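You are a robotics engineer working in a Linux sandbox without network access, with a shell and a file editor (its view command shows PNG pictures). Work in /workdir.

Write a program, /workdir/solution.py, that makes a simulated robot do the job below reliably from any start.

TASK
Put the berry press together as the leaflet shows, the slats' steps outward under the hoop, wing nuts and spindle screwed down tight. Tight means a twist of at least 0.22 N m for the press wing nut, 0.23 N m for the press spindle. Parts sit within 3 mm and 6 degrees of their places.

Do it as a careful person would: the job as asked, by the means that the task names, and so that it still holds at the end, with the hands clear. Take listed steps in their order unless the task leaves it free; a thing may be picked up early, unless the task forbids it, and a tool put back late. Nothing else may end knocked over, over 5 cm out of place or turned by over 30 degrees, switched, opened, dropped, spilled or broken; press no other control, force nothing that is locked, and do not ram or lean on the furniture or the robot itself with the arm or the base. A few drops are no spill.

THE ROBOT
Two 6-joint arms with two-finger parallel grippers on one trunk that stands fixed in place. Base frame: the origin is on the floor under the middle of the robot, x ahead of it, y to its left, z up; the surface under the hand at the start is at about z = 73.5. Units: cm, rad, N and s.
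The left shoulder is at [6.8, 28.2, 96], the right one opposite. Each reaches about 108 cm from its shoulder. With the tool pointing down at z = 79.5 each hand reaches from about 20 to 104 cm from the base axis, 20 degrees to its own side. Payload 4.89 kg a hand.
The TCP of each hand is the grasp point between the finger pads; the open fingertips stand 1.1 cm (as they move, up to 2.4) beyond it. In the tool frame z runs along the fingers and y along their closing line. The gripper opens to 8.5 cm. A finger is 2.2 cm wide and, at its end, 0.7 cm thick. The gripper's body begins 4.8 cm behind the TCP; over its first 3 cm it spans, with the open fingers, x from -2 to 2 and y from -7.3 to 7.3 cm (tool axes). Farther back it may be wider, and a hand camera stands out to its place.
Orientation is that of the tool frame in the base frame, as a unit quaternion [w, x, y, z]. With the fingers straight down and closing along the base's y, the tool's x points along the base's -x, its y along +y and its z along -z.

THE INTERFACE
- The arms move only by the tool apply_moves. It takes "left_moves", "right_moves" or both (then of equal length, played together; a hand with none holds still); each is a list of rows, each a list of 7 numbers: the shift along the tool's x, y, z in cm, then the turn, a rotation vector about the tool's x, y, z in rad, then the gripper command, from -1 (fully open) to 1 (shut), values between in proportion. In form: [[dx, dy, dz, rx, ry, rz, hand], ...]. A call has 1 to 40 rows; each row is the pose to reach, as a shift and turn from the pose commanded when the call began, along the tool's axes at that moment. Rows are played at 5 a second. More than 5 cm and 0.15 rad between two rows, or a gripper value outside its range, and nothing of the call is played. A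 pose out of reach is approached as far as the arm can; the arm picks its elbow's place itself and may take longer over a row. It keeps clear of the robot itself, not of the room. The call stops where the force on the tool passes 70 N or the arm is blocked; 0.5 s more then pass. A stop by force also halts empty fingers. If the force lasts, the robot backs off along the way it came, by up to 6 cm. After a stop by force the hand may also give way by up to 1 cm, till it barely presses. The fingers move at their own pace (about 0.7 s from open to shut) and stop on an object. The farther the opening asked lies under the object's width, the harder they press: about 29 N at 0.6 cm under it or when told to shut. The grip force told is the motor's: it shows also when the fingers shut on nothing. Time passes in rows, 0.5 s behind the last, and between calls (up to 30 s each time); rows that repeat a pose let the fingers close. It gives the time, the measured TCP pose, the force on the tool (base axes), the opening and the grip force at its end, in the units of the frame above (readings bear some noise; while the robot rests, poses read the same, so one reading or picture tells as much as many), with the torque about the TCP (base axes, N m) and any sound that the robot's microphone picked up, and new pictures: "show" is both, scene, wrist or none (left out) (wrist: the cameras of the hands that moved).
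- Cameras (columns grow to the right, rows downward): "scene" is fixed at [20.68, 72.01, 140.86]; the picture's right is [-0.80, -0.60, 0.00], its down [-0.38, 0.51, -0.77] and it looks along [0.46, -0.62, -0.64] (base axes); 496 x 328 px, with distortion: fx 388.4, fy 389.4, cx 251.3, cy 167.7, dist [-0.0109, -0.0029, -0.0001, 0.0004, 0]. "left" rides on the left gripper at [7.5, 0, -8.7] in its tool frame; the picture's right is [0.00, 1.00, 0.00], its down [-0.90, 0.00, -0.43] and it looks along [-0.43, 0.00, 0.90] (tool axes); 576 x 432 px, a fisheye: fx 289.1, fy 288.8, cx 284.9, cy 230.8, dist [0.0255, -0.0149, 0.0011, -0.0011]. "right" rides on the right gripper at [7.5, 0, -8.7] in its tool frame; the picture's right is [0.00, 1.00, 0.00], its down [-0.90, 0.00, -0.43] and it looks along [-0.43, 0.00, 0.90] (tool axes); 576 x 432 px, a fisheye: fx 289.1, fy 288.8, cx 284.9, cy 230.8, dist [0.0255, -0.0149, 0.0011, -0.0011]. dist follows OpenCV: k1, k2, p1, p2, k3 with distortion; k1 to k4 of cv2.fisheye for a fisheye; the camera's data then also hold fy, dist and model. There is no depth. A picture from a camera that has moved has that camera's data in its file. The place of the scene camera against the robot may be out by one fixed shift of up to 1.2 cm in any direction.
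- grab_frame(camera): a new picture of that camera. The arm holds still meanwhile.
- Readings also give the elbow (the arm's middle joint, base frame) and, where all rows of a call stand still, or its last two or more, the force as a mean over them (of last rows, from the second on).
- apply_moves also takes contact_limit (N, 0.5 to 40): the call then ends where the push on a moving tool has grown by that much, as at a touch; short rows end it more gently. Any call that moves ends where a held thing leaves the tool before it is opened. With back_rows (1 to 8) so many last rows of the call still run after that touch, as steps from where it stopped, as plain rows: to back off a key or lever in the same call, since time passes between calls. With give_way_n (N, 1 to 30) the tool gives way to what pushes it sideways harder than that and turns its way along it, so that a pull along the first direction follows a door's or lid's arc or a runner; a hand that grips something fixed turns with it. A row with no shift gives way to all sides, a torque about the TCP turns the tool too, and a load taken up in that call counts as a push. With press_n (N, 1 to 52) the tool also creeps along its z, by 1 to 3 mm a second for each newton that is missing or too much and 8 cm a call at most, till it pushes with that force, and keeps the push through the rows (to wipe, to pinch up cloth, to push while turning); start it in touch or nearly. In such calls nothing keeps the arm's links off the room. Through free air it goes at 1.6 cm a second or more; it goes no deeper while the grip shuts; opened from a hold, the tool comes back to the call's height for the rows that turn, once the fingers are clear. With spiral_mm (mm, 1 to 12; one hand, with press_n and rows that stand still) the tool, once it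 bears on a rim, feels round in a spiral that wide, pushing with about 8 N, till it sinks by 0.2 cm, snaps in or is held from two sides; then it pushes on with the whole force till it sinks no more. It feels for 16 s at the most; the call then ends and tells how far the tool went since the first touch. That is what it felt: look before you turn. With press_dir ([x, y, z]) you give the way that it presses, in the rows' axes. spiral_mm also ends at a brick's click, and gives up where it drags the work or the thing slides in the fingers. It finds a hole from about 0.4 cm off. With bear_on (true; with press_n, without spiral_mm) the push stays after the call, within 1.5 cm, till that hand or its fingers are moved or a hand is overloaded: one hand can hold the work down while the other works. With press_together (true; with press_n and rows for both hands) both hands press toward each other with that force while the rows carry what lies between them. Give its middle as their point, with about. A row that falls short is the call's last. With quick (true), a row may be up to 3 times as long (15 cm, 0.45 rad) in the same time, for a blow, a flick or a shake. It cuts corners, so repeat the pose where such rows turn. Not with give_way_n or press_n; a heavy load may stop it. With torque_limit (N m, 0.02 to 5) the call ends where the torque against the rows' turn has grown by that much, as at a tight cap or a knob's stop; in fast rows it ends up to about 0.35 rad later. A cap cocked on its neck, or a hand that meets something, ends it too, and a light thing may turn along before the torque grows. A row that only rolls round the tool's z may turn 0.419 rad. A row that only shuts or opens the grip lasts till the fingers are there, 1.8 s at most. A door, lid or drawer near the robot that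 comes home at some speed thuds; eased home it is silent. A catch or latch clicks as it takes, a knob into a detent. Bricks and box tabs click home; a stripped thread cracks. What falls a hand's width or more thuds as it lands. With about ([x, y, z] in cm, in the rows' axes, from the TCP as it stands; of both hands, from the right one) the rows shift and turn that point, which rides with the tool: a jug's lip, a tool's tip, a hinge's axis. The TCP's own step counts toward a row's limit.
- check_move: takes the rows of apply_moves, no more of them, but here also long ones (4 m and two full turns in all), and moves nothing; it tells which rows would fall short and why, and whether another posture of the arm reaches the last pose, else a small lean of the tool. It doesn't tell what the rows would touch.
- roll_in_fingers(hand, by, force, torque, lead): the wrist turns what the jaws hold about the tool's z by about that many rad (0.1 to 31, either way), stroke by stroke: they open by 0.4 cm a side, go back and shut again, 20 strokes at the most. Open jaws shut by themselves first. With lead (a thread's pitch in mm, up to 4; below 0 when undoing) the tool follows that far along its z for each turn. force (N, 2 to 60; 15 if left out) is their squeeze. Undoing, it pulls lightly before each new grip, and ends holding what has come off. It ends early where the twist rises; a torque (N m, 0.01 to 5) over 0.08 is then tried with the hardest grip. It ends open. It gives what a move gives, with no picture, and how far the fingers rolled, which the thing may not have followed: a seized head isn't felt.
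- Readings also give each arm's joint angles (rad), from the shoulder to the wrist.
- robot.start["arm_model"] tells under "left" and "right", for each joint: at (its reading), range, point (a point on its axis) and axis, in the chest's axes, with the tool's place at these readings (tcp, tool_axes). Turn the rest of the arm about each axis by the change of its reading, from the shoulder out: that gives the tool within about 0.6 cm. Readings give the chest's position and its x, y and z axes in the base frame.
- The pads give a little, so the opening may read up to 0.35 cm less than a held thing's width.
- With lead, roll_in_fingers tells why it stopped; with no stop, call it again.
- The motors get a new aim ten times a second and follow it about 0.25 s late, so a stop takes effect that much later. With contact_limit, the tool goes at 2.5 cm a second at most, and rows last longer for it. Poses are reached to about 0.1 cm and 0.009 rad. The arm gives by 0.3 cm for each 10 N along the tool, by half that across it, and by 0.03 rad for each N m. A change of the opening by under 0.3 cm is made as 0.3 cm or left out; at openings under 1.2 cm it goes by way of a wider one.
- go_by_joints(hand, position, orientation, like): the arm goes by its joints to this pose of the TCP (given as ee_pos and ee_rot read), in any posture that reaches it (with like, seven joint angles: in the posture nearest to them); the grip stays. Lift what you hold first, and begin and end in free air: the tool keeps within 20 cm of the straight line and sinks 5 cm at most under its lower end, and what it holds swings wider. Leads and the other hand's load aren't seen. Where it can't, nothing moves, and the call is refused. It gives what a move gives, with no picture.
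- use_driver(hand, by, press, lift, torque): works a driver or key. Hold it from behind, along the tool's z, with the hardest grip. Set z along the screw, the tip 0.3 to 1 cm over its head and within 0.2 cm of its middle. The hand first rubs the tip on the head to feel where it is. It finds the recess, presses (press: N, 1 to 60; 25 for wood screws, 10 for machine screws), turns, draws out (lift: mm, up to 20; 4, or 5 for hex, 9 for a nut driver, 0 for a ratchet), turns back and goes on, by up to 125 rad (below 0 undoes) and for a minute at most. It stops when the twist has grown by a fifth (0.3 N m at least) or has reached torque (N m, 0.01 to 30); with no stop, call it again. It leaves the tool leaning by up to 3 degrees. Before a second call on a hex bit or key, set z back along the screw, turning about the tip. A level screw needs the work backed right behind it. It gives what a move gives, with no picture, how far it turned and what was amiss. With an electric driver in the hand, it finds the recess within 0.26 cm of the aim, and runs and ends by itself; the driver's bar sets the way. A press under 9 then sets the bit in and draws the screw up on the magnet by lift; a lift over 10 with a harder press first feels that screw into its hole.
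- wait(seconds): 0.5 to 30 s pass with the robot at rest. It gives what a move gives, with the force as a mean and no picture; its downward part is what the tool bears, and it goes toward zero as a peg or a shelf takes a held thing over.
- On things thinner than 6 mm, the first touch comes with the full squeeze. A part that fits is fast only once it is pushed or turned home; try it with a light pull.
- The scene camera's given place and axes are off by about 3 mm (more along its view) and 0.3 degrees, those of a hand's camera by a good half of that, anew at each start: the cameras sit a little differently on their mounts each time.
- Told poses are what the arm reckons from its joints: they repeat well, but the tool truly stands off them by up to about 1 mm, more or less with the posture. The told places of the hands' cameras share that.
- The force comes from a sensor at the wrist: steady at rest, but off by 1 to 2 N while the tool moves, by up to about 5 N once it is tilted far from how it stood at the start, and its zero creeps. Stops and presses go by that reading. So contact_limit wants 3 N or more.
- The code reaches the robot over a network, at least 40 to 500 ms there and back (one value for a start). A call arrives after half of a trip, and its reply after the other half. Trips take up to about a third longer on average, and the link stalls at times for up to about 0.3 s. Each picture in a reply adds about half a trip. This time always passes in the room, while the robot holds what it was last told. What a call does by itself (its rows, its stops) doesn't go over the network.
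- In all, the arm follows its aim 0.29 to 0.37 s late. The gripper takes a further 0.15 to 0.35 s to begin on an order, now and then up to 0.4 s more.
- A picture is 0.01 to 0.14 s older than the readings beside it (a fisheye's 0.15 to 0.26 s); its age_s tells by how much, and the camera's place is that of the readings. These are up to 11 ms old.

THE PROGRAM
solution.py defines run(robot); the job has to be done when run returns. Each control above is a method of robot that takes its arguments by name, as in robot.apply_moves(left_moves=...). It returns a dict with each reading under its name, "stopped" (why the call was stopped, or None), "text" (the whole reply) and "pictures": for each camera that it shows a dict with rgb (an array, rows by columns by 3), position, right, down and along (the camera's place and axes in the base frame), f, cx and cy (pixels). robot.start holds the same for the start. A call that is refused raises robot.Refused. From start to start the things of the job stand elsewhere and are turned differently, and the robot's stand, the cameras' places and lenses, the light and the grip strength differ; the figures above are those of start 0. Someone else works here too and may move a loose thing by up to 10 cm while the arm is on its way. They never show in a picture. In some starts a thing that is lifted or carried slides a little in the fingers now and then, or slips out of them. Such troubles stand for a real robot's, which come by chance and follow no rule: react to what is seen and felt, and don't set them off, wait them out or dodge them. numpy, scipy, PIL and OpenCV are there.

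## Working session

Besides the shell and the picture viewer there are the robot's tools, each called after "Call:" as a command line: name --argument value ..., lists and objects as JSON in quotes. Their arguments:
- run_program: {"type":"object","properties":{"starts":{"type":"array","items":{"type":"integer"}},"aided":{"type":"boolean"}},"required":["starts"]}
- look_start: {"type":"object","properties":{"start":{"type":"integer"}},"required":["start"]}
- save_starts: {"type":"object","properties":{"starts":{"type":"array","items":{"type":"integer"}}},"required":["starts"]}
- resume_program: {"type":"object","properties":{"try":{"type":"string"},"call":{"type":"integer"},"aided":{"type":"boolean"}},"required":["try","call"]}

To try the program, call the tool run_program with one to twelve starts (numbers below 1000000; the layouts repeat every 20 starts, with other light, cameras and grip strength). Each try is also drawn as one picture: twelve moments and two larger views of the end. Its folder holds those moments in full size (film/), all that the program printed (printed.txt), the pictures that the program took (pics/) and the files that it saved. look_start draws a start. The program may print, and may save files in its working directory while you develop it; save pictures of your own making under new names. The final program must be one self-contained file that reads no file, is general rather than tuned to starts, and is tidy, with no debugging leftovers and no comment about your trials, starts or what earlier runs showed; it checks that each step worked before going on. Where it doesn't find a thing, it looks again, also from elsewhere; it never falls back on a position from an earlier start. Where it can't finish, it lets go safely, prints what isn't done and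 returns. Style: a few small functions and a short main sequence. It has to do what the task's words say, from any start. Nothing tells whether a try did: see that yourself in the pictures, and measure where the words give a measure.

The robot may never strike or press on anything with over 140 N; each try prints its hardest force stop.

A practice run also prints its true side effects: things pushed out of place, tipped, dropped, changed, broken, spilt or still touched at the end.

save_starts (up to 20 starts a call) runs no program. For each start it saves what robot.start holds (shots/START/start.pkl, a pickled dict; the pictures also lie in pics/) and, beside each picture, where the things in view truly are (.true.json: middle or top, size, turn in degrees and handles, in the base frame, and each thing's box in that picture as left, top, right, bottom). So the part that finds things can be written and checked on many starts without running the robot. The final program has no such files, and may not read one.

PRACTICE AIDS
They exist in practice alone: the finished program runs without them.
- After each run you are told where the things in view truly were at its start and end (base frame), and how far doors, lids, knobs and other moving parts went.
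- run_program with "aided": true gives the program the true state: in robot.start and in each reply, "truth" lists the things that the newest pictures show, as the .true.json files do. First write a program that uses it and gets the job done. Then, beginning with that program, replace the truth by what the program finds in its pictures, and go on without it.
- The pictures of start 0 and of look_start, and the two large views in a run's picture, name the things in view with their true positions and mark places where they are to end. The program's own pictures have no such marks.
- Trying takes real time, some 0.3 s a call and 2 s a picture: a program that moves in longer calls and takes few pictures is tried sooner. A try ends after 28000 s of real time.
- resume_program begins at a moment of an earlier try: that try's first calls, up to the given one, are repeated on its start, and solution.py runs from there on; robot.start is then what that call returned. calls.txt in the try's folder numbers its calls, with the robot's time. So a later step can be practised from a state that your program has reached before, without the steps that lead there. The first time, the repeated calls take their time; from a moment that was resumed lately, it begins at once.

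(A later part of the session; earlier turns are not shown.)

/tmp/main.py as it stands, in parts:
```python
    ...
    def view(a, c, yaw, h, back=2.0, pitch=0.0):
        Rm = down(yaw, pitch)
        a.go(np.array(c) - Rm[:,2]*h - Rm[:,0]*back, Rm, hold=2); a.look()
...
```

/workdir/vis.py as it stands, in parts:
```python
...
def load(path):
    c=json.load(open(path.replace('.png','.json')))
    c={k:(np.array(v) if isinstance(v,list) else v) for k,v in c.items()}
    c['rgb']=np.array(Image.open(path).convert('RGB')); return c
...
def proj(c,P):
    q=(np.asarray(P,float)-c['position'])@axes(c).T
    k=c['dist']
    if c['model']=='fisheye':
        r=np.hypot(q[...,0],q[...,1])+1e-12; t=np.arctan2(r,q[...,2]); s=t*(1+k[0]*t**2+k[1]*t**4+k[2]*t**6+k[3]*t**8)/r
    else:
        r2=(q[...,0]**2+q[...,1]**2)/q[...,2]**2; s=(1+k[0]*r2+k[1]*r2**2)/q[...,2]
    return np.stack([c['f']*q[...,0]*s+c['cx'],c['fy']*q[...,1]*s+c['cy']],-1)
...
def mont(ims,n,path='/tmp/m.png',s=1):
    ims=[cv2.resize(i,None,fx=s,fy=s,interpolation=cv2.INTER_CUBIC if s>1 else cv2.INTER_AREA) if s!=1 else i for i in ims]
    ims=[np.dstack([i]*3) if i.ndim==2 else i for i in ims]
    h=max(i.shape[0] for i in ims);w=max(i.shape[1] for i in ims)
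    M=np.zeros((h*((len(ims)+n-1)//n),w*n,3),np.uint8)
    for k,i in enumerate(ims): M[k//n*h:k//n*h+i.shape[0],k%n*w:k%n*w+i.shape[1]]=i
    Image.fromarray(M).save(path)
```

View /tmp/m.png

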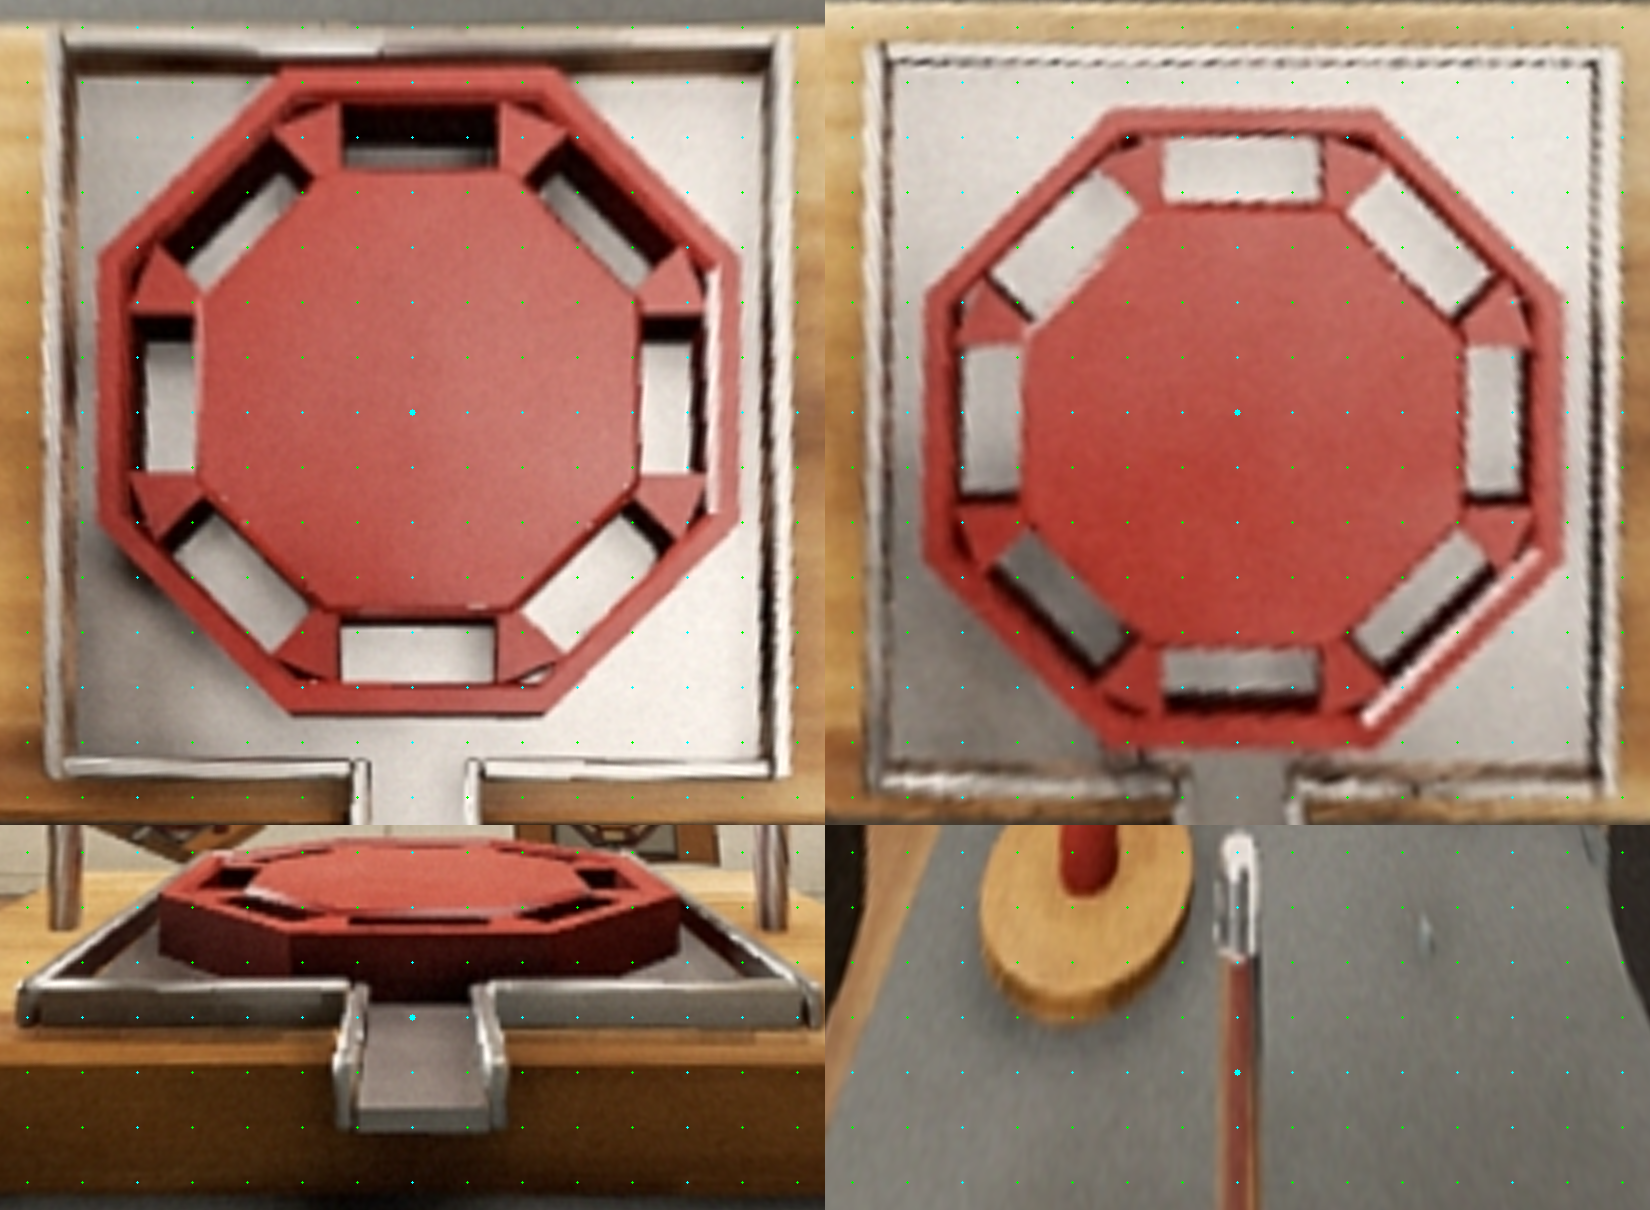

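```bash
cd /workdir; cat > src/a_geom.py <<'E'
"""Puts the berry press together in the leaflet's order.

Every part has a small solid model. Its edges are fitted to the hand cameras' pictures to find
the part, to measure how it sits in the fingers, and to check it in its place.
Units are cm, rad and N; a pose is a 4 x 4 matrix in the robot's base frame.
"""
import cv2
import numpy as np
from scipy.spatial.transform import Rotation

PI = np.pi
X, Y, Z = np.eye(3)


class Trouble(Exception):
    """A step did not work."""


# ---------------------------------------------------------------- poses

def pose(shift=(0, 0, 0), turn=(0, 0, 0)):
    matrix = np.eye(4)
    matrix[:3, :3] = Rotation.from_rotvec(np.array(turn, float)).as_matrix()
    matrix[:3, 3] = shift
    return matrix


def inv(frame):
    return np.linalg.inv(frame)


def put(frame, points):
    return np.asarray(points, float) @ frame[:3, :3].T + frame[:3, 3]


def moved(frame, shift=(0, 0, 0), turn=(0, 0, 0)):
    """The frame shifted, and turned about its own origin, along the base's axes."""
    matrix = pose(turn=turn) @ frame
    matrix[:3, 3] = frame[:3, 3] + shift
    return matrix


def at_height(frame, z):
    return moved(frame, Z * (z - frame[2, 3]))


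def offset(start, end):
    """The shift and the turn, along the base's axes, that lead from one pose to another."""
    turn = Rotation.from_matrix(end[:3, :3] @ start[:3, :3].T).as_rotvec()
    return np.r_[end[:3, 3] - start[:3, 3], turn]


def norm(vectors):
    return np.linalg.norm(vectors, axis=-1)


def unit(vectors):
    return vectors / (norm(vectors)[..., None] + 1e-12)


def wrap(angle, period=2 * PI):
    return (angle + period / 2) % period - period / 2


def yaw_of(frame):
    return np.arctan2(frame[1, 0], frame[0, 0])


def lean_of(frame):
    return np.arccos(np.clip(frame[2, 2], -1, 1))


# ---------------------------------------------------------------- solid models

def ring(radius, corners=24):
    """A regular polygon whose sides lie at this distance from its middle."""
    angles = (np.arange(corners) + 0.5) * 2 * PI / corners
    return np.c_[np.cos(angles), np.sin(angles)] * radius / np.cos(PI / corners)


def rect(x0, x1, y0, y1):
    return np.array([[x0, y0], [x1, y0], [x1, y1], [x0, y1]], float)


class Prism:
    """A convex outline (anticlockwise) drawn out from z0 to z1; without z1, the mouth of a hole.

    Each edge sample holds its place, its direction and the normals of the two faces beside it.
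    """

    def __init__(self, outline, z0, z1=None, frame=np.eye(4), gap=0.3):
        outline = np.asarray(outline, float)
        low = np.c_[outline, np.full(len(outline), z0)]
        high = low if z1 is None else low + Z * (z1 - z0)
        sides = unit(np.cross(np.roll(low, -1, 0) - low, Z))
        edges = []
        for i, side in enumerate(sides):
            j = (i + 1) % len(sides)
            edges.append((high[i], high[j], Z, Z if z1 is None else side, True))
            if z1 is not None:
                edges.append((low[i], low[j], -Z, side, True))
                edges.append((low[i], high[i], sides[i - 1], side, len(sides) <= 12))
        samples, sharp = [], []
        for a, b, first, second, is_sharp in edges:
            count = max(1, int(round(norm(b - a) / gap)))
            samples += [[a + (b - a) * (k + 0.5) / count, unit(b - a), first, second] for k in range(count)]
            sharp += [is_sharp] * count
        self.samples = np.array(samples) @ frame[:3, :3].T
        self.samples[:, 0] += frame[:3, 3]
        self.sharp = np.array(sharp)
        normals = np.vstack([sides, -Z, Z]) @ frame[:3, :3].T
        anchors = put(frame, np.vstack([low, low[0], high[0]]))
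        self.planes = None if z1 is None else (normals, np.sum(normals * anchors, 1))


class Shape:
    """A body made of prisms."""

    def __init__(self, *prisms):
        self.samples = np.vstack([p.samples for p in prisms])
        self.sharp = np.concatenate([p.sharp for p in prisms])
        self.solids = [p.planes for p in prisms if p.planes]

    def hides(self, frame, eye, points):
        """Which points the body covers, seen from the eye."""
        eye, points = put(inv(frame), eye), put(inv(frame), points)
        hidden = np.zeros(len(points), bool)
        for normals, levels in self.solids:
            rate = (eye - points) @ normals.T + 1e-9
            reach = (levels - 0.02 - points @ normals.T) / rate
            hidden |= np.where(rate < 0, reach, 0).max(1, initial=0) < np.where(rate > 0, reach, 1).min(1, initial=1)
        return hidden

    def distance(self, frame, points):
        """About how far each point lies outside the body."""
        points = put(inv(frame), points)
        return np.min([(points @ normals.T - levels).max(1) for normals, levels in self.solids], 0)

    def edges(self, frame, eye):
        """Places and directions of the edge samples that face the eye."""
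        sight = put(inv(frame), eye) - self.samples[:, 0]
        first, second = (np.sum(sight * self.samples[:, k], 1) > 0 for k in (2, 3))
        chosen = self.samples[(first ^ second) | (first & self.sharp)]
        points = put(frame, chosen[:, 0])
        free = ~self.hides(frame, eye, points)
        return points[free], chosen[free, 1] @ frame[:3, :3].T


def tip_reach(opening):
    """How far the fingertips stand beyond the TCP."""
    return np.interp(opening, [0, 1.2, 2.8, 4, 5, 6, 7, 8.5], [2.42, 2.45, 2.4, 2.3, 2.15, 1.95, 1.68, 1.13])


def hand_shape(opening):
    """The gripper with its camera, in the tool frame."""
    w, tip = opening / 2, tip_reach(opening)
    sideways = pose(turn=unit(np.ones(3)) * 2 * PI / 3)
    link = [[0.4, -9], [7.3, -9], [w + 3.4, tip - 4.6], [w + 1.4, tip - 3.8], [w - 0.1, tip - 3.8]]
    prisms = [Prism(rect(-2.1, 2.1, -3, 3), -9, -4.5, gap=1), Prism(rect(-6, 9.5, -3, 3), -16, -9.4, gap=1)]
    for side in (sideways, pose(turn=Z * PI) @ sideways):
        prisms += [Prism(rect(w, w + 0.7, tip - 3.9, tip), -1.1, 1.1, side),
                   Prism(rect(w, w + 1.35, tip - 3.9, tip - 0.6), -0.8, 0.8, side),
                   Prism(link, -1.9, 1.9, side, gap=0.5)]
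    return Shape(*prisms)


E
cat > src/c_vision.py <<'E'
# ---------------------------------------------------------------- seeing

class View:
    """A picture of a hand camera, with the camera's pose and the hand that blocks part of it."""

    def __init__(self, picture, tool, opening, mount):
        self.rgb = cv2.GaussianBlur(picture["rgb"].astype(np.float32), (0, 0), 0.6)
        self.focal = np.array([picture["f"], picture["fy"]])
        self.centre = np.array([picture["cx"], picture["cy"]])
        self.dist = np.r_[1, picture["dist"]][::-1]
        self.told = pose(picture["position"])
        axes = np.array([picture["right"], picture["down"], picture["along"]]).T
        self.told[:3, :3] = Rotation.from_matrix(axes).as_matrix()
        self.tool, self.hand, self.mount = tool, hand_shape(opening), mount

    @property
    def camera(self):
        return self.told @ pose(self.mount[:3], self.mount[3:])

    def pixels(self, points):
        local = put(inv(self.camera), points)
        angle = np.arctan2(norm(local[..., :2]), local[..., 2])
        radius = angle * np.polyval(self.dist, np.minimum(angle, 1.4) ** 2)
        return unit(local[..., :2]) * radius[..., None] * self.focal + self.centre

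    def colours(self, pixels):
        pixels = np.ascontiguousarray(pixels, np.float32)
        flat = cv2.remap(self.rgb, pixels.reshape(len(pixels), -1, 2), None, cv2.INTER_LINEAR)
        return flat.reshape(*pixels.shape[:-1], 3)

    def shows(self, points, blockers=()):
        pixels = self.pixels(points)
        seen = np.all((pixels > 4) & (pixels < np.array(self.rgb.shape[1::-1]) - 5), 1)
        seen &= norm((pixels - self.centre) / self.focal) < 1.04
        for shape, frame in [(self.hand, self.tool), *blockers]:
            seen[seen] = ~shape.hides(frame, self.camera[:3, 3], points[seen])
        return seen

    def match(self, shape, frame, reach, blockers=()):
        """For each visible edge sample: its place, its normal in the picture, and the distance
        (pixels) and the strength of the likeliest edge along that normal."""
        points, directions = shape.edges(frame, self.camera[:3, 3])
        seen = self.shows(points, blockers)
        points, directions = points[seen], directions[seen]
        if not len(points):
            return points, np.zeros((0, 2)), np.zeros(0), np.zeros(0)
        pixels = self.pixels(points)
        along = unit(self.pixels(points + 0.01 * directions) - pixels)
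        normals = along[:, ::-1] * [1, -1]
        steps = np.arange(-reach - 1.5, reach + 1.6, 0.5)
        line = pixels[:, None] + steps[:, None] * normals[:, None]
        profile = sum(self.colours(line + k * along[:, None]) for k in (-1.2, 0, 1.2)) / 3
        slope = norm(profile[:, 3:] - profile[:, :-3]) / 1.5
        steps = (steps[3:] + steps[:-3])[1:-1] / 2
        before, here, after = slope[:, :-2], slope[:, 1:-1], slope[:, 2:]
        peaks = np.where((here >= before) & (here > after), here, 0)
        best = np.arange(len(points)), np.argmax(peaks * np.exp(-(steps / reach) ** 2), 1)
        bend = np.minimum(before[best] - 2 * here[best] + after[best], -1e-6)
        shift = np.clip(0.25 * (before[best] - after[best]) / bend, -0.25, 0.25)
        return points, normals, steps[best[1]] + shift, peaks[best]


def trust(strength):
    """How far an edge of this strength stands out of the grain, from 0 to 1."""
    return strength ** 2 / (strength ** 2 + 7.0 ** 2)


def edge_equations(view, shape, frame, reach, blockers):
    """How the edges' misses change with the body's pose and with the camera's mount."""
    points, normals, misses, strength = view.match(shape, frame, reach, blockers)
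    pixels, camera = view.pixels(points), view.camera
    rates = np.stack([np.sum((view.pixels(points + 0.01 * axis) - pixels) * normals, 1) / 0.01
                      for axis in (X, Y, Z)], 1)
    rows = np.c_[rates, np.cross(points - frame[:3, 3], rates), -rates @ camera[:3, :3],
                 -np.cross(points - camera[:3, 3], rates) @ camera[:3, :3]]
    return rows, misses, trust(strength)


def fit(shape, guess, views, slack, blockers=(), reaches=(7, 5, 3, 2, 2), calibrate=False):
    """Moves a model from the guess onto its edges in the views; gives the pose and the share of
    edges that agree. slack tells how far each of the six coordinates may be off."""
    frame, count = guess, 12 if calibrate else 6
    stiffness = np.diag(np.r_[slack, [0.3] * 3, [0.006] * 3][:count] ** -2.0) * 4
    for reach in reaches:
        parts = [edge_equations(view, shape, frame, reach, blockers) for view in views]
        rows, misses, weights = (np.concatenate(column) for column in zip(*parts))
        rows, step = rows[:, :count], np.zeros(count)
        gone = np.r_[offset(guess, frame), views[0].mount][:count]
        for scale in (reach, reach / 2, reach / 3, reach / 4):
            weighted = rows.T * weights / (1 + ((misses - rows @ step) / scale) ** 2) ** 2
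            step = np.linalg.solve(weighted @ rows + stiffness, weighted @ misses - stiffness @ gone)
        frame = moved(frame, step[:3], step[3:6])
        if calibrate:
            views[0].mount += step[6:]
    agreeing = weights * np.exp(-((misses - rows @ step) / 1.2) ** 2)
    return frame, agreeing.sum() / (len(agreeing) + 5)


E
cat > dev.py <<'E'
import glob,os,sys,json,pickle,time
from vis import load,mont,plane,grid
for f in sorted(glob.glob('/workdir/src/[a-z]_*.py')): exec(compile(open(f).read(),f,'exec'))
np.set_printoptions(precision=3,suppress=True,linewidth=200)
CAM={'left':[7.45,0.025,-8.79],'right':[7.53,-0.16,-8.655]}
def mkview(path,opening=8.5,mount=None):
    c=load(path); side='left' if 'left' in os.path.basename(path) else 'right'
    v=View(c,np.eye(4),opening,np.zeros(6) if mount is None else mount)
    M=pose(CAM[side]); M[:3,:3]=np.array([[0,1,0],[-0.9029,0,-0.4299],[-0.4299,0,0.9029]]).T
    v.tool=v.told@inv(M); v.raw=c; return v
def overlay(v,items,blockers=(),size=500,margin=12,draw=True):
    pts=[]
    for sh,fr in items:
        p,_=sh.edges(fr,v.camera[:3,3]); pts.append(v.pixels(p[v.shows(p,blockers)]))
    px=np.vstack(pts)
    if not len(px): return np.zeros((size,size,3),np.uint8)
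    c=(px.min(0)+px.max(0))/2; s=size/((px.max(0)-px.min(0)).max()+2*margin)
    im=cv2.warpAffine(np.clip(v.rgb,0,255).astype(np.uint8),np.array([[-s,0,size/2+s*c[0]],[0,-s,size/2+s*c[1]]]),(size,size),flags=cv2.INTER_CUBIC)
    if draw:
        for q in (c-px)*s+size/2: cv2.circle(im,(int(q[0]*16),int(q[1]*16)),14,(0,255,60),-1,cv2.LINE_AA,4)
    return im
def measure(make,par,frame,views,slack,free=None,blockers=(),calibrate=False,reaches=(4,3,2,2,2,1.5,1.5)):
    """fit shape parameters together with the pose"""
    par=dict(par); free=free or list(par); guess=frame
    for reach in reaches:
        sh=make(**par); A=[];B=[];W=[]
        dS=[]
        for k in free:
            for e in (1e-4,-1e-4):
                s2=make(**{**par,k:par[k]+e}).samples
                if len(s2)==len(sh.samples): dS.append((s2[:,0]-sh.samples[:,0])/e); break
        from scipy.spatial import cKDTree
        tree=cKDTree(sh.samples[:,0])
        for v in views:
            rows,m,w=edge_equations(v,sh,frame,reach,blockers)
            idx=tree.query(put(inv(frame),v.match(sh,frame,reach,blockers)[0]))[1]
            A.append(np.c_[rows,np.stack([np.sum(rows[:,:3]*(d[idx]@frame[:3,:3].T),1) for d in dS],1)]);B.append(m);W.append(w)
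        A=np.vstack(A);B=np.concatenate(B);W=np.concatenate(W)
        K=np.diag(np.r_[slack,np.array([.3]*3+[.006]*3)*(1 if calibrate else 1e-4),[0.3]*len(free)]**-2.)
        gone=np.r_[offset(guess,frame),views[0].mount*calibrate,np.zeros(len(free))];x=np.zeros(len(K))
        for sc in (reach,reach/2,reach/3,reach/4):
            Wt=A.T*W/(1+((B-A@x)/sc)**2)**2; x=np.linalg.solve(Wt@A+K,Wt@B-K@gone)
        frame=moved(frame,x[:3],x[3:6]); views[0].mount+=x[6:12]*calibrate
        for k,d in zip(free,x[12:]): par[k]+=d
    print({k:round(float(v),3) for k,v in par.items()},show(frame),'mount',views[0].mount)
    return par,frame
def show(f): return f"{f[:3,3].round(2)} rot {np.degrees(Rotation.from_matrix(f[:3,:3]).as_euler('ZYX')).round(1)}"
E
cat > /tmp/t.py <<'E'
from dev import *
F=sorted(glob.glob('runs/003_start0/pics/*.png'))[3:]
m=np.zeros(6)
V=[mkview(F[i],mount=m) for i in range(8)]
def base(bx=7.8,by=11.5,bz=2.4,R=5.6,top=4.2,bot=2.7,sw=1.45,sz=4.0,r0=3.95,r1=5.15,ry=8.5,rr=0.3,rz=16.2):
    return Shape(Prism(rect(-bx,bx,-by,by),0,bz,gap=.61),Prism(ring(R,8),bot,top),*[Prism(rect(r0,r1,-sw,sw),sz,frame=pose(turn=Z*k*PI/4)) for k in range(8)],*[Prism(ring(rr,16),bz,rz,pose(Y*s*ry)) for s in (1,-1)])
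def base(bx=7.8,by=11.5,bz=2.4,R=5.6,top=4.2,bot=2.7,sw=1.45,sz=4.0,r0=3.95,r1=5.15,ry=8.5,rr=0.3,rz=16.2):
    o=Prism(ring(R,8),bot,top); o.planes=Prism(ring(R,8),bot,min(sz,top)).planes
    return Shape(Prism(rect(-bx,bx,-by,by),0,bz,gap=.61),o,*[Prism(rect(r0,r1,-sw,sw),sz,frame=pose(turn=Z*k*PI/4)) for k in range(8)],*[Prism(ring(rr,16),bz,rz,pose(Y*s*ry)) for s in (1,-1)])
import inspect
par={k:v.default for k,v in inspect.signature(base).parameters.items()}
t=time.time()
fr,s=fit(base(),pose([67.5,6.5,74.4]),V,[1,1,1e-3,1e-4,1e-4,.1],calibrate=True);print(show(fr),s,m,time.time()-t)
par,fr=measure(base,par,fr,V,[1,1,1e-3,1e-4,1e-4,.1],calibrate=True)
for v in V: f,s=fit(base(**par),fr,[v],[1,1,1e-3,1e-4,1e-4,.1],reaches=(3,2,2));print(show(f),s)
mont([overlay(V[i],[(base(**par),fr)],size=640) for i in (1,6,7)],3)
E
PYTHONPATH=. python3 /tmp/t.py
```

```text
Traceback (most recent call last):
  File "/tmp/t.py", line 1, in <module>
    from dev import *
  File "/workdir/dev.py", line 2, in <module>
    from vis import load,mont,plane,grid
  File "/workdir/vis.py", line 1, in <module>
    import numpy as np, cv2, json
ModuleNotFoundError: No module named 'cv2'
```

View /tmp/m.png

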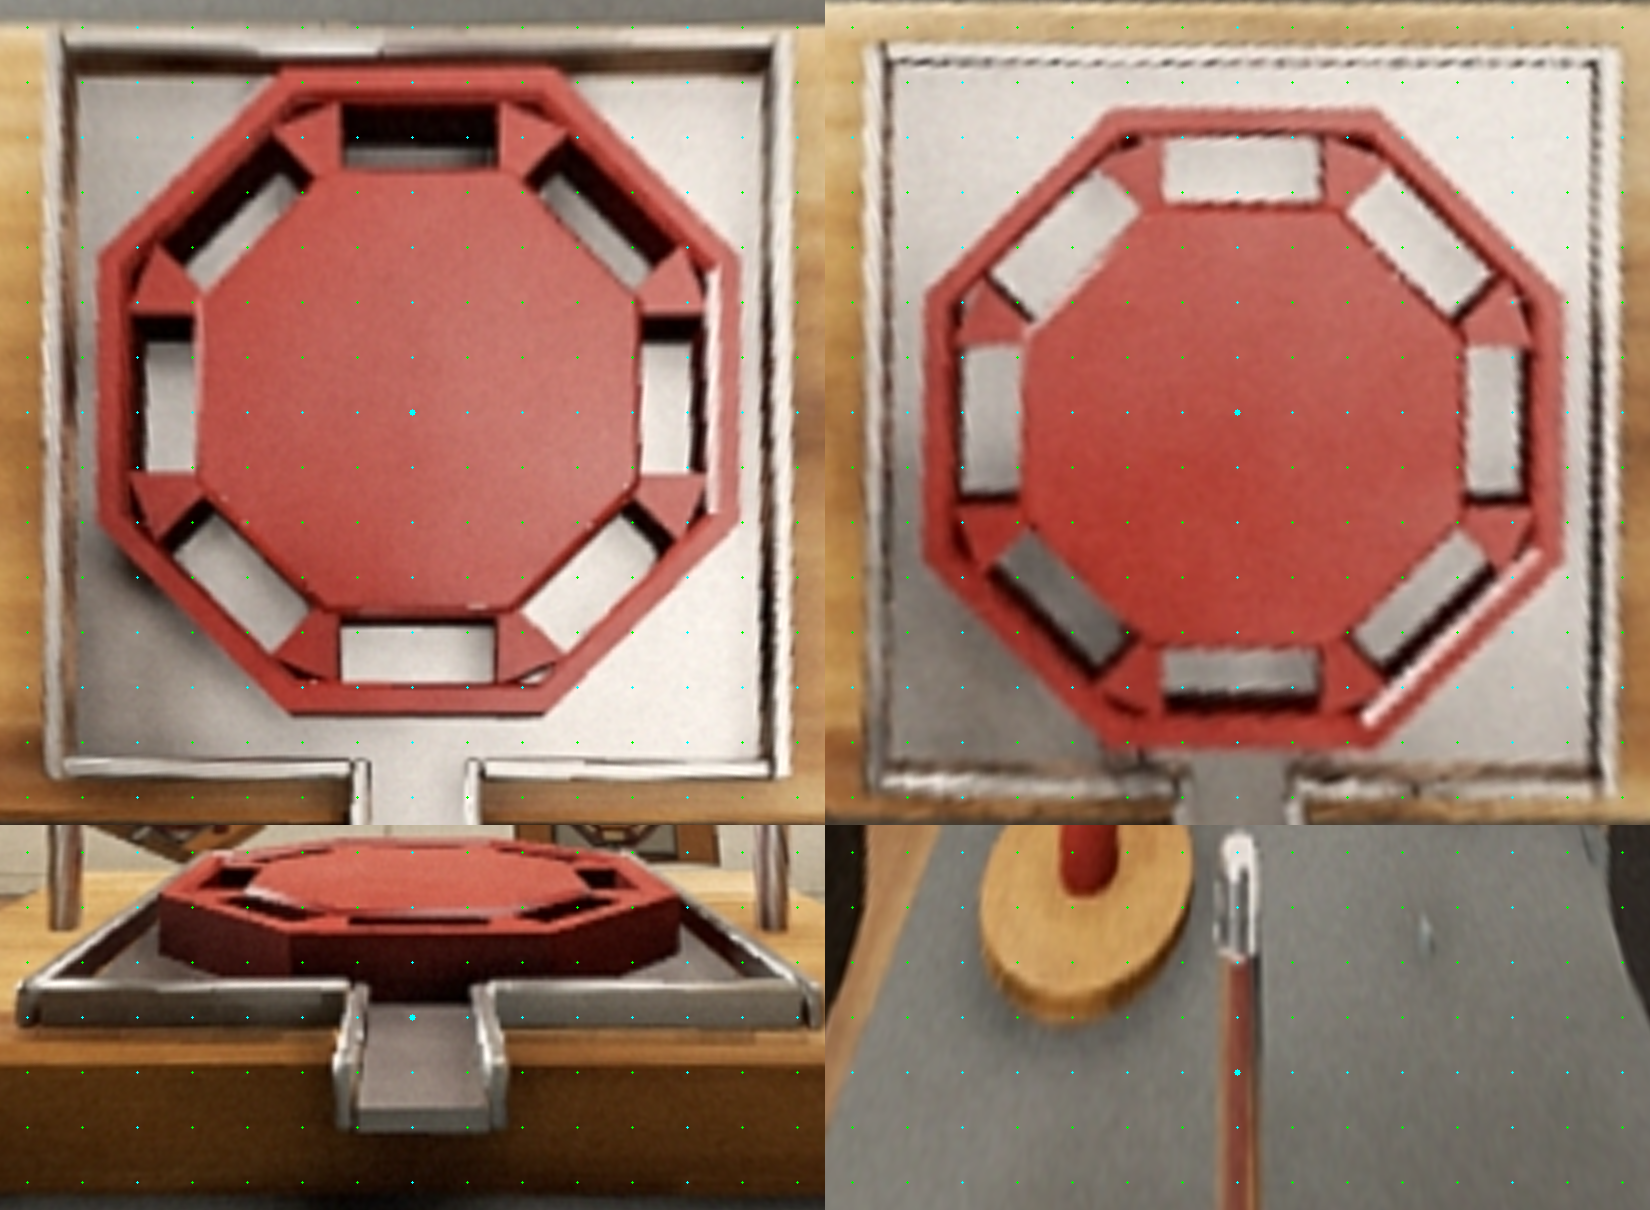

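```bash
cd /workdir; python3 - < /tmp/t.py
```

```text
[67.5   6.43 74.4 ] rot [-0.1  0.   0. ] 0.6039424237954324 [-0.028 -0.032  0.126  0.006  0.003  0.   ] 0.1757194995880127
{'bx': 7.751, 'by': 11.4, 'bz': 2.49, 'R': 5.769, 'top': 3.967, 'bot': 2.631, 'sw': 1.455, 'sz': 3.833, 'r0': 4.046, 'r1': 5.226, 'ry': 8.804, 'rr': 0.368, 'rz': 16.007} [67.53  6.42 74.4 ] rot [-0. -0.  0.] mount [-0.021 -0.246 -0.249 -0.002  0.002 -0.001]
[67.54  6.44 74.4 ] rot [-0.1 -0.   0. ] 0.8047724270253268
[67.52  6.42 74.4 ] rot [-0. -0.  0.] 0.77844437107623
[67.53  6.41 74.4 ] rot [-0. -0.  0.] 0.8191289297616999
[67.5   6.41 74.4 ] rot [-0.1 -0.   0. ] 0.8063876030417474
[67.53  6.4  74.4 ] rot [-0.1 -0.   0. ] 0.8020426801992199
[67.53  6.41 74.4 ] rot [-0.1 -0.   0. ] 0.7949962578688072
[67.53  6.42 74.4 ] rot [-0. -0.  0.] 0.8452424723972756
[67.55  6.37 74.4 ] rot [-0.2 -0.   0. ] 0.6337900295828288
```

```bash
cd /workdir; cat > /tmp/t.py <<'E'
from dev import *
import inspect
D=lambda f:{k:v.default for k,v in inspect.signature(f).parameters.items()}
ml=np.array([-0.021,-0.246,-0.249,-0.002,0.002,-0.001]); mr=np.zeros(6)
VL=lambda *n,r='003':[mkview(f'runs/{r}_start0/pics/{i:03d}_left.png',mount=ml) for i in n]
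VR=lambda *n,r='003':[mkview(f'runs/{r}_start0/pics/{i:03d}_right.png',mount=mr) for i in n]
FLAT=[1,1,.5,1e-4,1e-4,.1]; ims=[]
def slat(t=.55,w=1.4,step=7.0,up=0.25,ch=7.9,tp=-0.05):
    fr=pose(turn=X*PI/2)
    return Shape(Prism(rect(-t,t,0,step),-w,w,fr),Prism([[-t,step-.3],[up,step-.3],[up,ch],[tp,8.5],[-t,8.5]],-w,w,fr))
V=VL(82,84,87)+VL(36,38,42,r='002')
g=pose([67.5,39.2,74.4],Z*PI)
fr,s=fit(slat(),g,V,FLAT);print(show(fr),s)
p,fr=measure(slat,D(slat),fr,V,FLAT); ims+=[overlay(V[i],[(slat(**p),fr)],size=400) for i in (0,1)]
fr,s=fit(slat(),pose([75,46,74.4],Z*PI),V,FLAT);p,fr=measure(slat,D(slat),fr,V,FLAT); ims+=[overlay(V[5],[(slat(**p),fr)],size=400)]
def hoop(ri=5.0,ro=5.4,h=1.4,lw=.6,ll=8.0,l0=0.0,l1=1.4):
    t=np.tan(PI/8)
    return Shape(*[Prism([[ri,-ri*t],[ro,-ro*t],[ro,ro*t],[ri,ri*t]],0,h,pose(turn=Z*k*PI/4)) for k in range(8)],*[Prism(rect(ro-.2,ll,-lw,lw),l0,l1,pose(turn=Z*k*PI)) for k in range(2)])
V=VL(74,77,80)+VL(38,42,r='002')
fr,s=fit(hoop(),pose([56.7,39.2,74.8],Z*np.radians(-12)),V,[1,1,1,.1,.1,.1],reaches=(9,7,5,3,2));print(show(fr),s)
p,fr=measure(hoop,D(hoop),fr,V,[1,1,1,.1,.1,.1]); ims+=[overlay(V[i],[(hoop(**p),fr)],size=400) for i in (4,)]
def beam(l=11,w=1.7,h=2.0,hx=8.8,hr=.45,br=1.6,bh=2.8,bi=.75):
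    return Shape(Prism(rect(-l,l,-w,w),0,h,gap=.5),Prism(ring(br),h-.1,bh),Prism(ring(bi),bh),*[Prism(ring(hr,16),h,frame=pose(X*s*hx)) for s in (1,-1)])
V=VR(90,93,95,97,100,102,105,108)+VR(21,25,27,30,r='002')
fr,s=fit(beam(),pose([51.5,-22.5,75.2],Z*PI/2),V,FLAT,calibrate=True,reaches=(9,7,5,3,2));print(show(fr),s,mr)
p,fr=measure(beam,D(beam),fr,V,FLAT,calibrate=True); ims+=[overlay(V[7],[(beam(**p),fr)],size=400)]
def spin(tr=.55,tl=3.0,hr=.7,c0=5.0,c1=5.6,cr=1.3,ur=.8,top=8.3,bz=7.5,br=.6,bl=3.5):
    return Shape(Prism(ring(tr),0,tl),Prism(ring(hr),tl,c0+.1),Prism(ring(cr),c0,c1),Prism(ring(ur),c1-.1,top),Prism(ring(br),-bl,bl,pose(Z*bz,Y*PI/2)))
V=VR(97,100,102,90,93,108)+VR(23,30,r='002')
u=unit(np.array([2.1,8.2,0]));g=pose([56.35,-36.45,75.3]);g[:3,:3]=np.array([np.cross(Z,u),Z,u]).T
fr,s=fit(spin(),g,V,[1,1,1,.2,.2,.2],reaches=(9,7,5,3,2));print(show(fr),s)
p,fr=measure(spin,D(spin),fr,V,[1,1,1,.2,.2,.2]); ims+=[overlay(V[i],[(spin(**p),fr)],size=400) for i in (1,)];print(fr)
def pl(r=3.8,h=1.0,sr=1.0,top=6.2): return Shape(Prism(ring(r,48),0,h),Prism(ring(sr),h,top))
V=VR(21,30,32,r='002')+VR(90,95,105)
fr,s=fit(pl(),pose([73,-16,74.4]),V,FLAT);p,fr=measure(pl,D(pl),fr,V,FLAT); ims+=[overlay(V[2],[(pl(**p),fr)],size=400)]
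def pi(r=1.1,ri=.45,h=10.): return Shape(Prism(ring(r),0,h),Prism(ring(ri,16),h))
fr,s=fit(pi(),pose([74.5,-25.5,74.4]),V,FLAT);p,fr=measure(pi,D(pi),fr,V,FLAT)
def nut(r=.9,h=1.0,ri=.37,t=.2,x0=1.4,x1=2.1,z1=1.3,top=2.1):
    return Shape(Prism(ring(r),0,h),Prism(ring(ri,16),h),*[Prism([[.6,.2],[x1,z1],[x1,top],[x0,top],[.6,h]],-t,t,pose(turn=Z*k*PI)@pose(turn=X*PI/2),gap=.15) for k in (0,1)])
V=VR(90,93,95,108,97,102)+VR(25,30,r='002')
fr,s=fit(nut(),pose([57.4,-20.7,74.4],Z*np.radians(-151)),V,FLAT);p,fr=measure(nut,D(nut),fr,V,FLAT); ims+=[overlay(V[i],[(nut(**p),fr)],size=400,draw=d) for i,d in ((3,1),(3,0),(0,0),(1,0),(4,0))]
mont(ims,4)
E
python3 - < /tmp/t.py
```

```text
[67.57 39.12 74.32] rot [-179.8   -0.    -0. ] 0.641323673957161
{'t': 0.555, 'w': 1.4, 'step': 6.947, 'up': 0.263, 'ch': 7.827, 'tp': -0.067} [67.57 39.12 74.31] rot [-179.8    0.    -0. ] mount [-0.021 -0.246 -0.249 -0.002  0.002 -0.001]
{'t': 0.559, 'w': 1.394, 'step': 6.954, 'up': 0.255, 'ch': 7.927, 'tp': -0.075} [75.08 45.91 74.32] rot [-179.5    0.     0. ] mount [-0.021 -0.246 -0.249 -0.002  0.002 -0.001]
[56.79 39.12 74.73] rot [-12.5   2.9  -2.8] 0.6219270979380808
{'ri': 4.967, 'ro': 5.398, 'h': 1.267, 'lw': 0.597, 'll': 7.968, 'l0': 0.024, 'l1': 1.197} [56.79 39.13 74.86] rot [-12.6   2.8  -3.1] mount [-0.021 -0.246 -0.249 -0.002  0.002 -0.001]
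[ 51.51 -22.51  75.16] rot [89.9 -0.  -0. ] 0.7769712847644082 [ 0.186 -0.01  -0.16  -0.003 -0.001  0.002]
{'l': 10.989, 'w': 1.693, 'h': 1.953, 'hx': 8.793, 'hr': 0.464, 'br': 1.46, 'bh': 2.776, 'bi': 0.744} [ 51.52 -22.52  75.2 ] rot [89.9 -0.  -0. ] mount [ 0.19  -0.011 -0.133 -0.003 -0.001  0.002]
[ 56.38 -36.19  75.96] rot [165.6  -4.1  94.9] 0.3999164137130707
{'tr': 0.488, 'tl': 2.777, 'hr': 0.669, 'c0': 4.755, 'c1': 5.291, 'cr': 1.246, 'ur': 0.797, 'top': 8.214, 'bz': 7.405, 'br': 0.517, 'bl': 3.392} [ 56.22 -35.93  76.35] rot [163.9  -1.2  97.8] mount [ 0.19  -0.011 -0.133 -0.003 -0.001  0.002]
[[ -0.961   0.057   0.272  56.22 ]
 [  0.277   0.125   0.953 -35.932]
 [  0.02    0.991  -0.136  76.35 ]
 [  0.      0.      0.      1.   ]]
{'r': 3.801, 'h': 0.948, 'sr': 1.045, 'top': 5.945} [ 73.07 -16.05  74.56] rot [-1.4 -0.   0. ] mount [ 0.19  -0.011 -0.133 -0.003 -0.001  0.002]
{'r': 1.047, 'ri': 0.391, 'h': 9.955} [ 74.64 -25.6   74.31] rot [ 4.3  0.  -0. ] mount [ 0.19  -0.011 -0.133 -0.003 -0.001  0.002]
{'r': 0.874, 'h': 1.077, 'ri': 0.394, 't': 0.23, 'x0': 1.3, 'x1': 1.912, 'z1': 0.794, 'top': 2.099} [ 57.41 -20.74  74.38] rot [-151.1   -0.     0. ] mount [ 0.19  -0.011 -0.133 -0.003 -0.001  0.002]
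```

View /tmp/m.png

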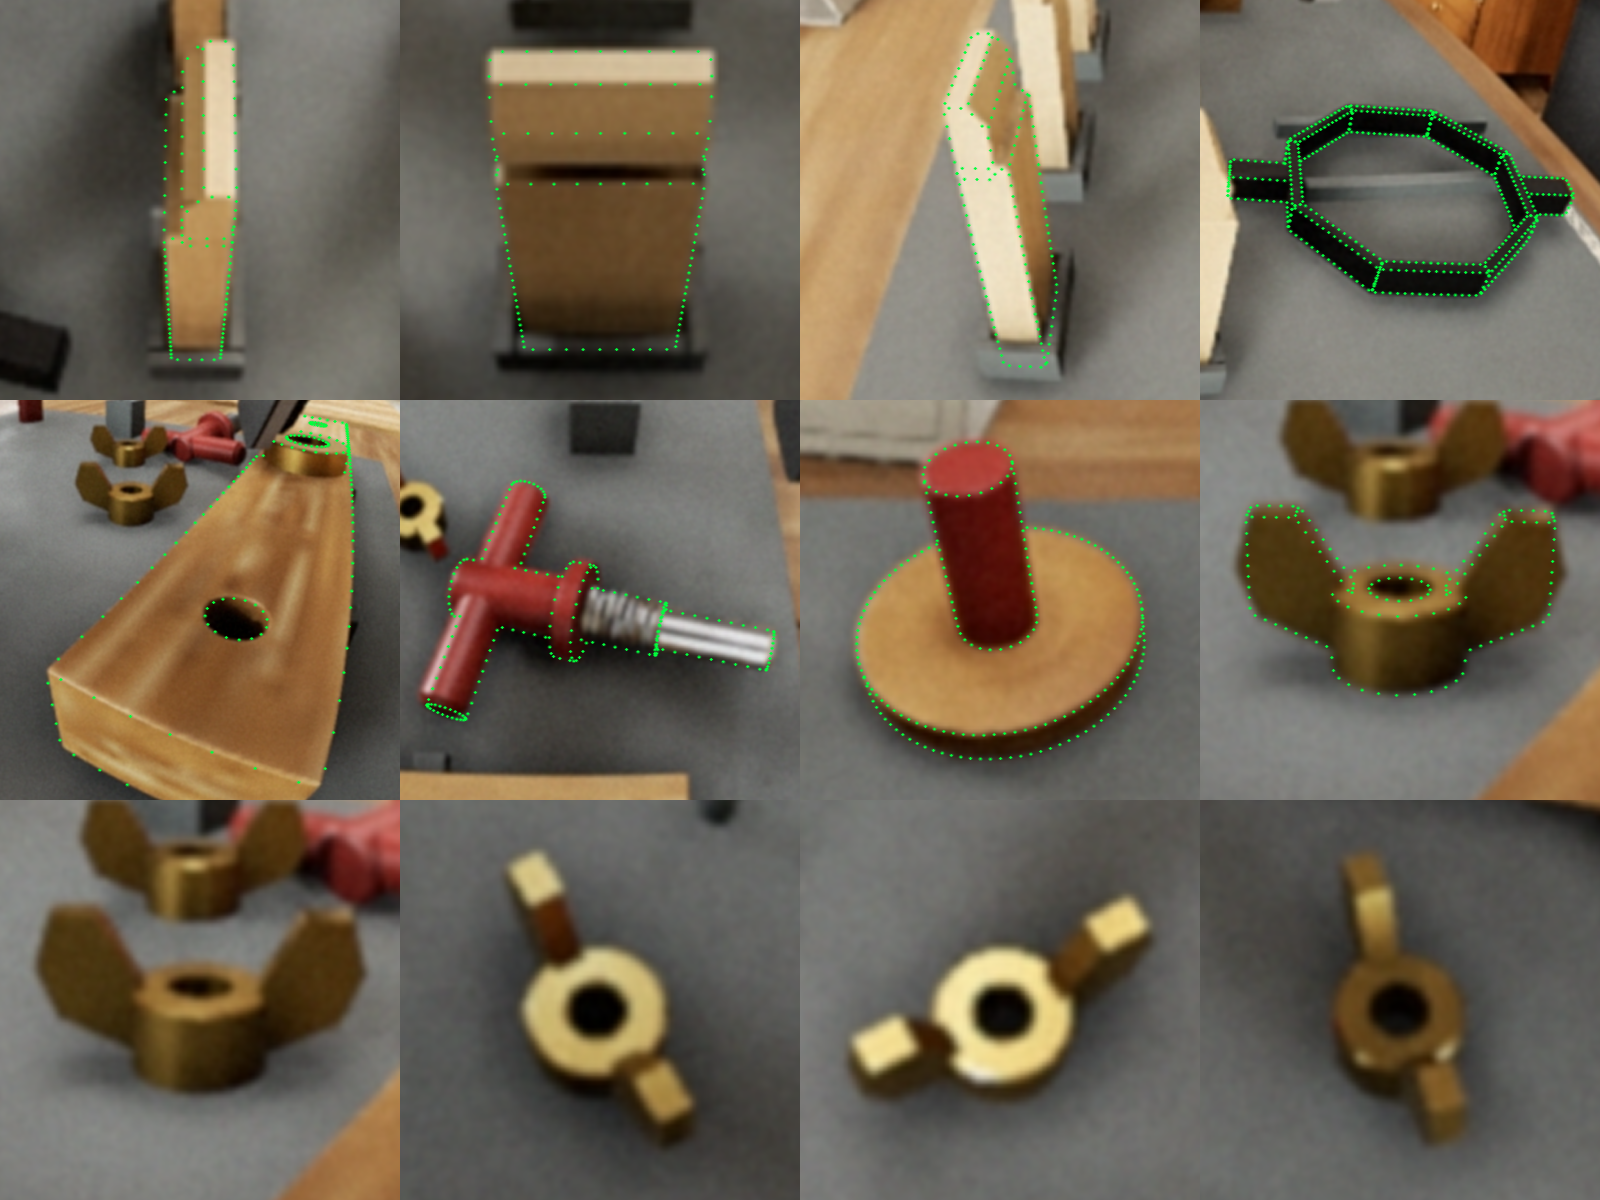

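```bash
cd /workdir; cat > /tmp/t.py <<'E'
from dev import *
import inspect
D=lambda f:{k:v.default for k,v in inspect.signature(f).parameters.items()}
ml=np.array([-0.021,-0.246,-0.249,-0.002,0.002,-0.001]); mr=np.array([ 0.19,-0.011,-0.133,-0.003,-0.001,0.002])
ims=[]
for n,side,op,m in ((19,'left',8.5,ml),(43,'left',2.83,ml),(105,'right',8.5,mr)):
    v=mkview(f'runs/003_start0/pics/{n:03d}_{side}.png',op,m); v.hand=Shape(Prism(rect(-3,3,-9,9),-8,tip_reach(op)-3.9))
    def pads(w=op/2,t=.7,a=.65,b=1.1,k=1.2):
        tip=tip_reach(op)
        return Shape(*[Prism([[-b,tip-3],[b,tip-3],[b,tip-k],[a,tip],[-a,tip],[-b,tip-k]],w,w+t,pose(turn=Z*j*PI)@pose(turn=X*PI/2),gap=.1) for j in (0,1)])
    fr,s=fit(pads(),v.tool,[v],[.3,.3,.3,1e-4,1e-4,1e-4])
    p,fr=measure(pads,D(pads),fr,[v],[.3,.3,.3,1e-4,1e-4,1e-4],free=['t','a','k']); print(show(inv(v.tool)@fr))
    im=overlay(v,[(pads(**p),fr)],size=1100 if op>5 else 600); ims.append(im[330:770] if op>5 else im[80:520])
mont(ims[::2],1)
E
python3 - < /tmp/t.py
```

```text
{'w': 4.25, 't': 0.737, 'a': 0.644, 'b': 1.1, 'k': 1.21} [67.23  6.51 87.89] rot [-179.8    0.2 -179.9] mount [-0.021 -0.246 -0.249 -0.002  0.002 -0.001]
[ 0.27 -0.03  0.1 ] rot [ 0.  0. -0.]
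{'w': 1.415, 't': 0.684, 'a': 0.916, 'b': 1.1, 'k': 1.196} [50.97 14.99 78.18] rot [179.6  -0.1 179.8] mount [-0.021 -0.246 -0.249 -0.002  0.002 -0.001]
[ 0.04 -0.03  0.07] rot [ 0.  0. -0.]
{'w': 4.25, 't': 0.699, 'a': 0.658, 'b': 1.1, 'k': 1.03} [ 53.21 -22.51  89.08] rot [179.9   0.2 179.9] mount [ 0.19  -0.011 -0.133 -0.003 -0.001  0.002]
[ 0.24  0.01 -0.04] rot [ 0.  0. -0.]
```

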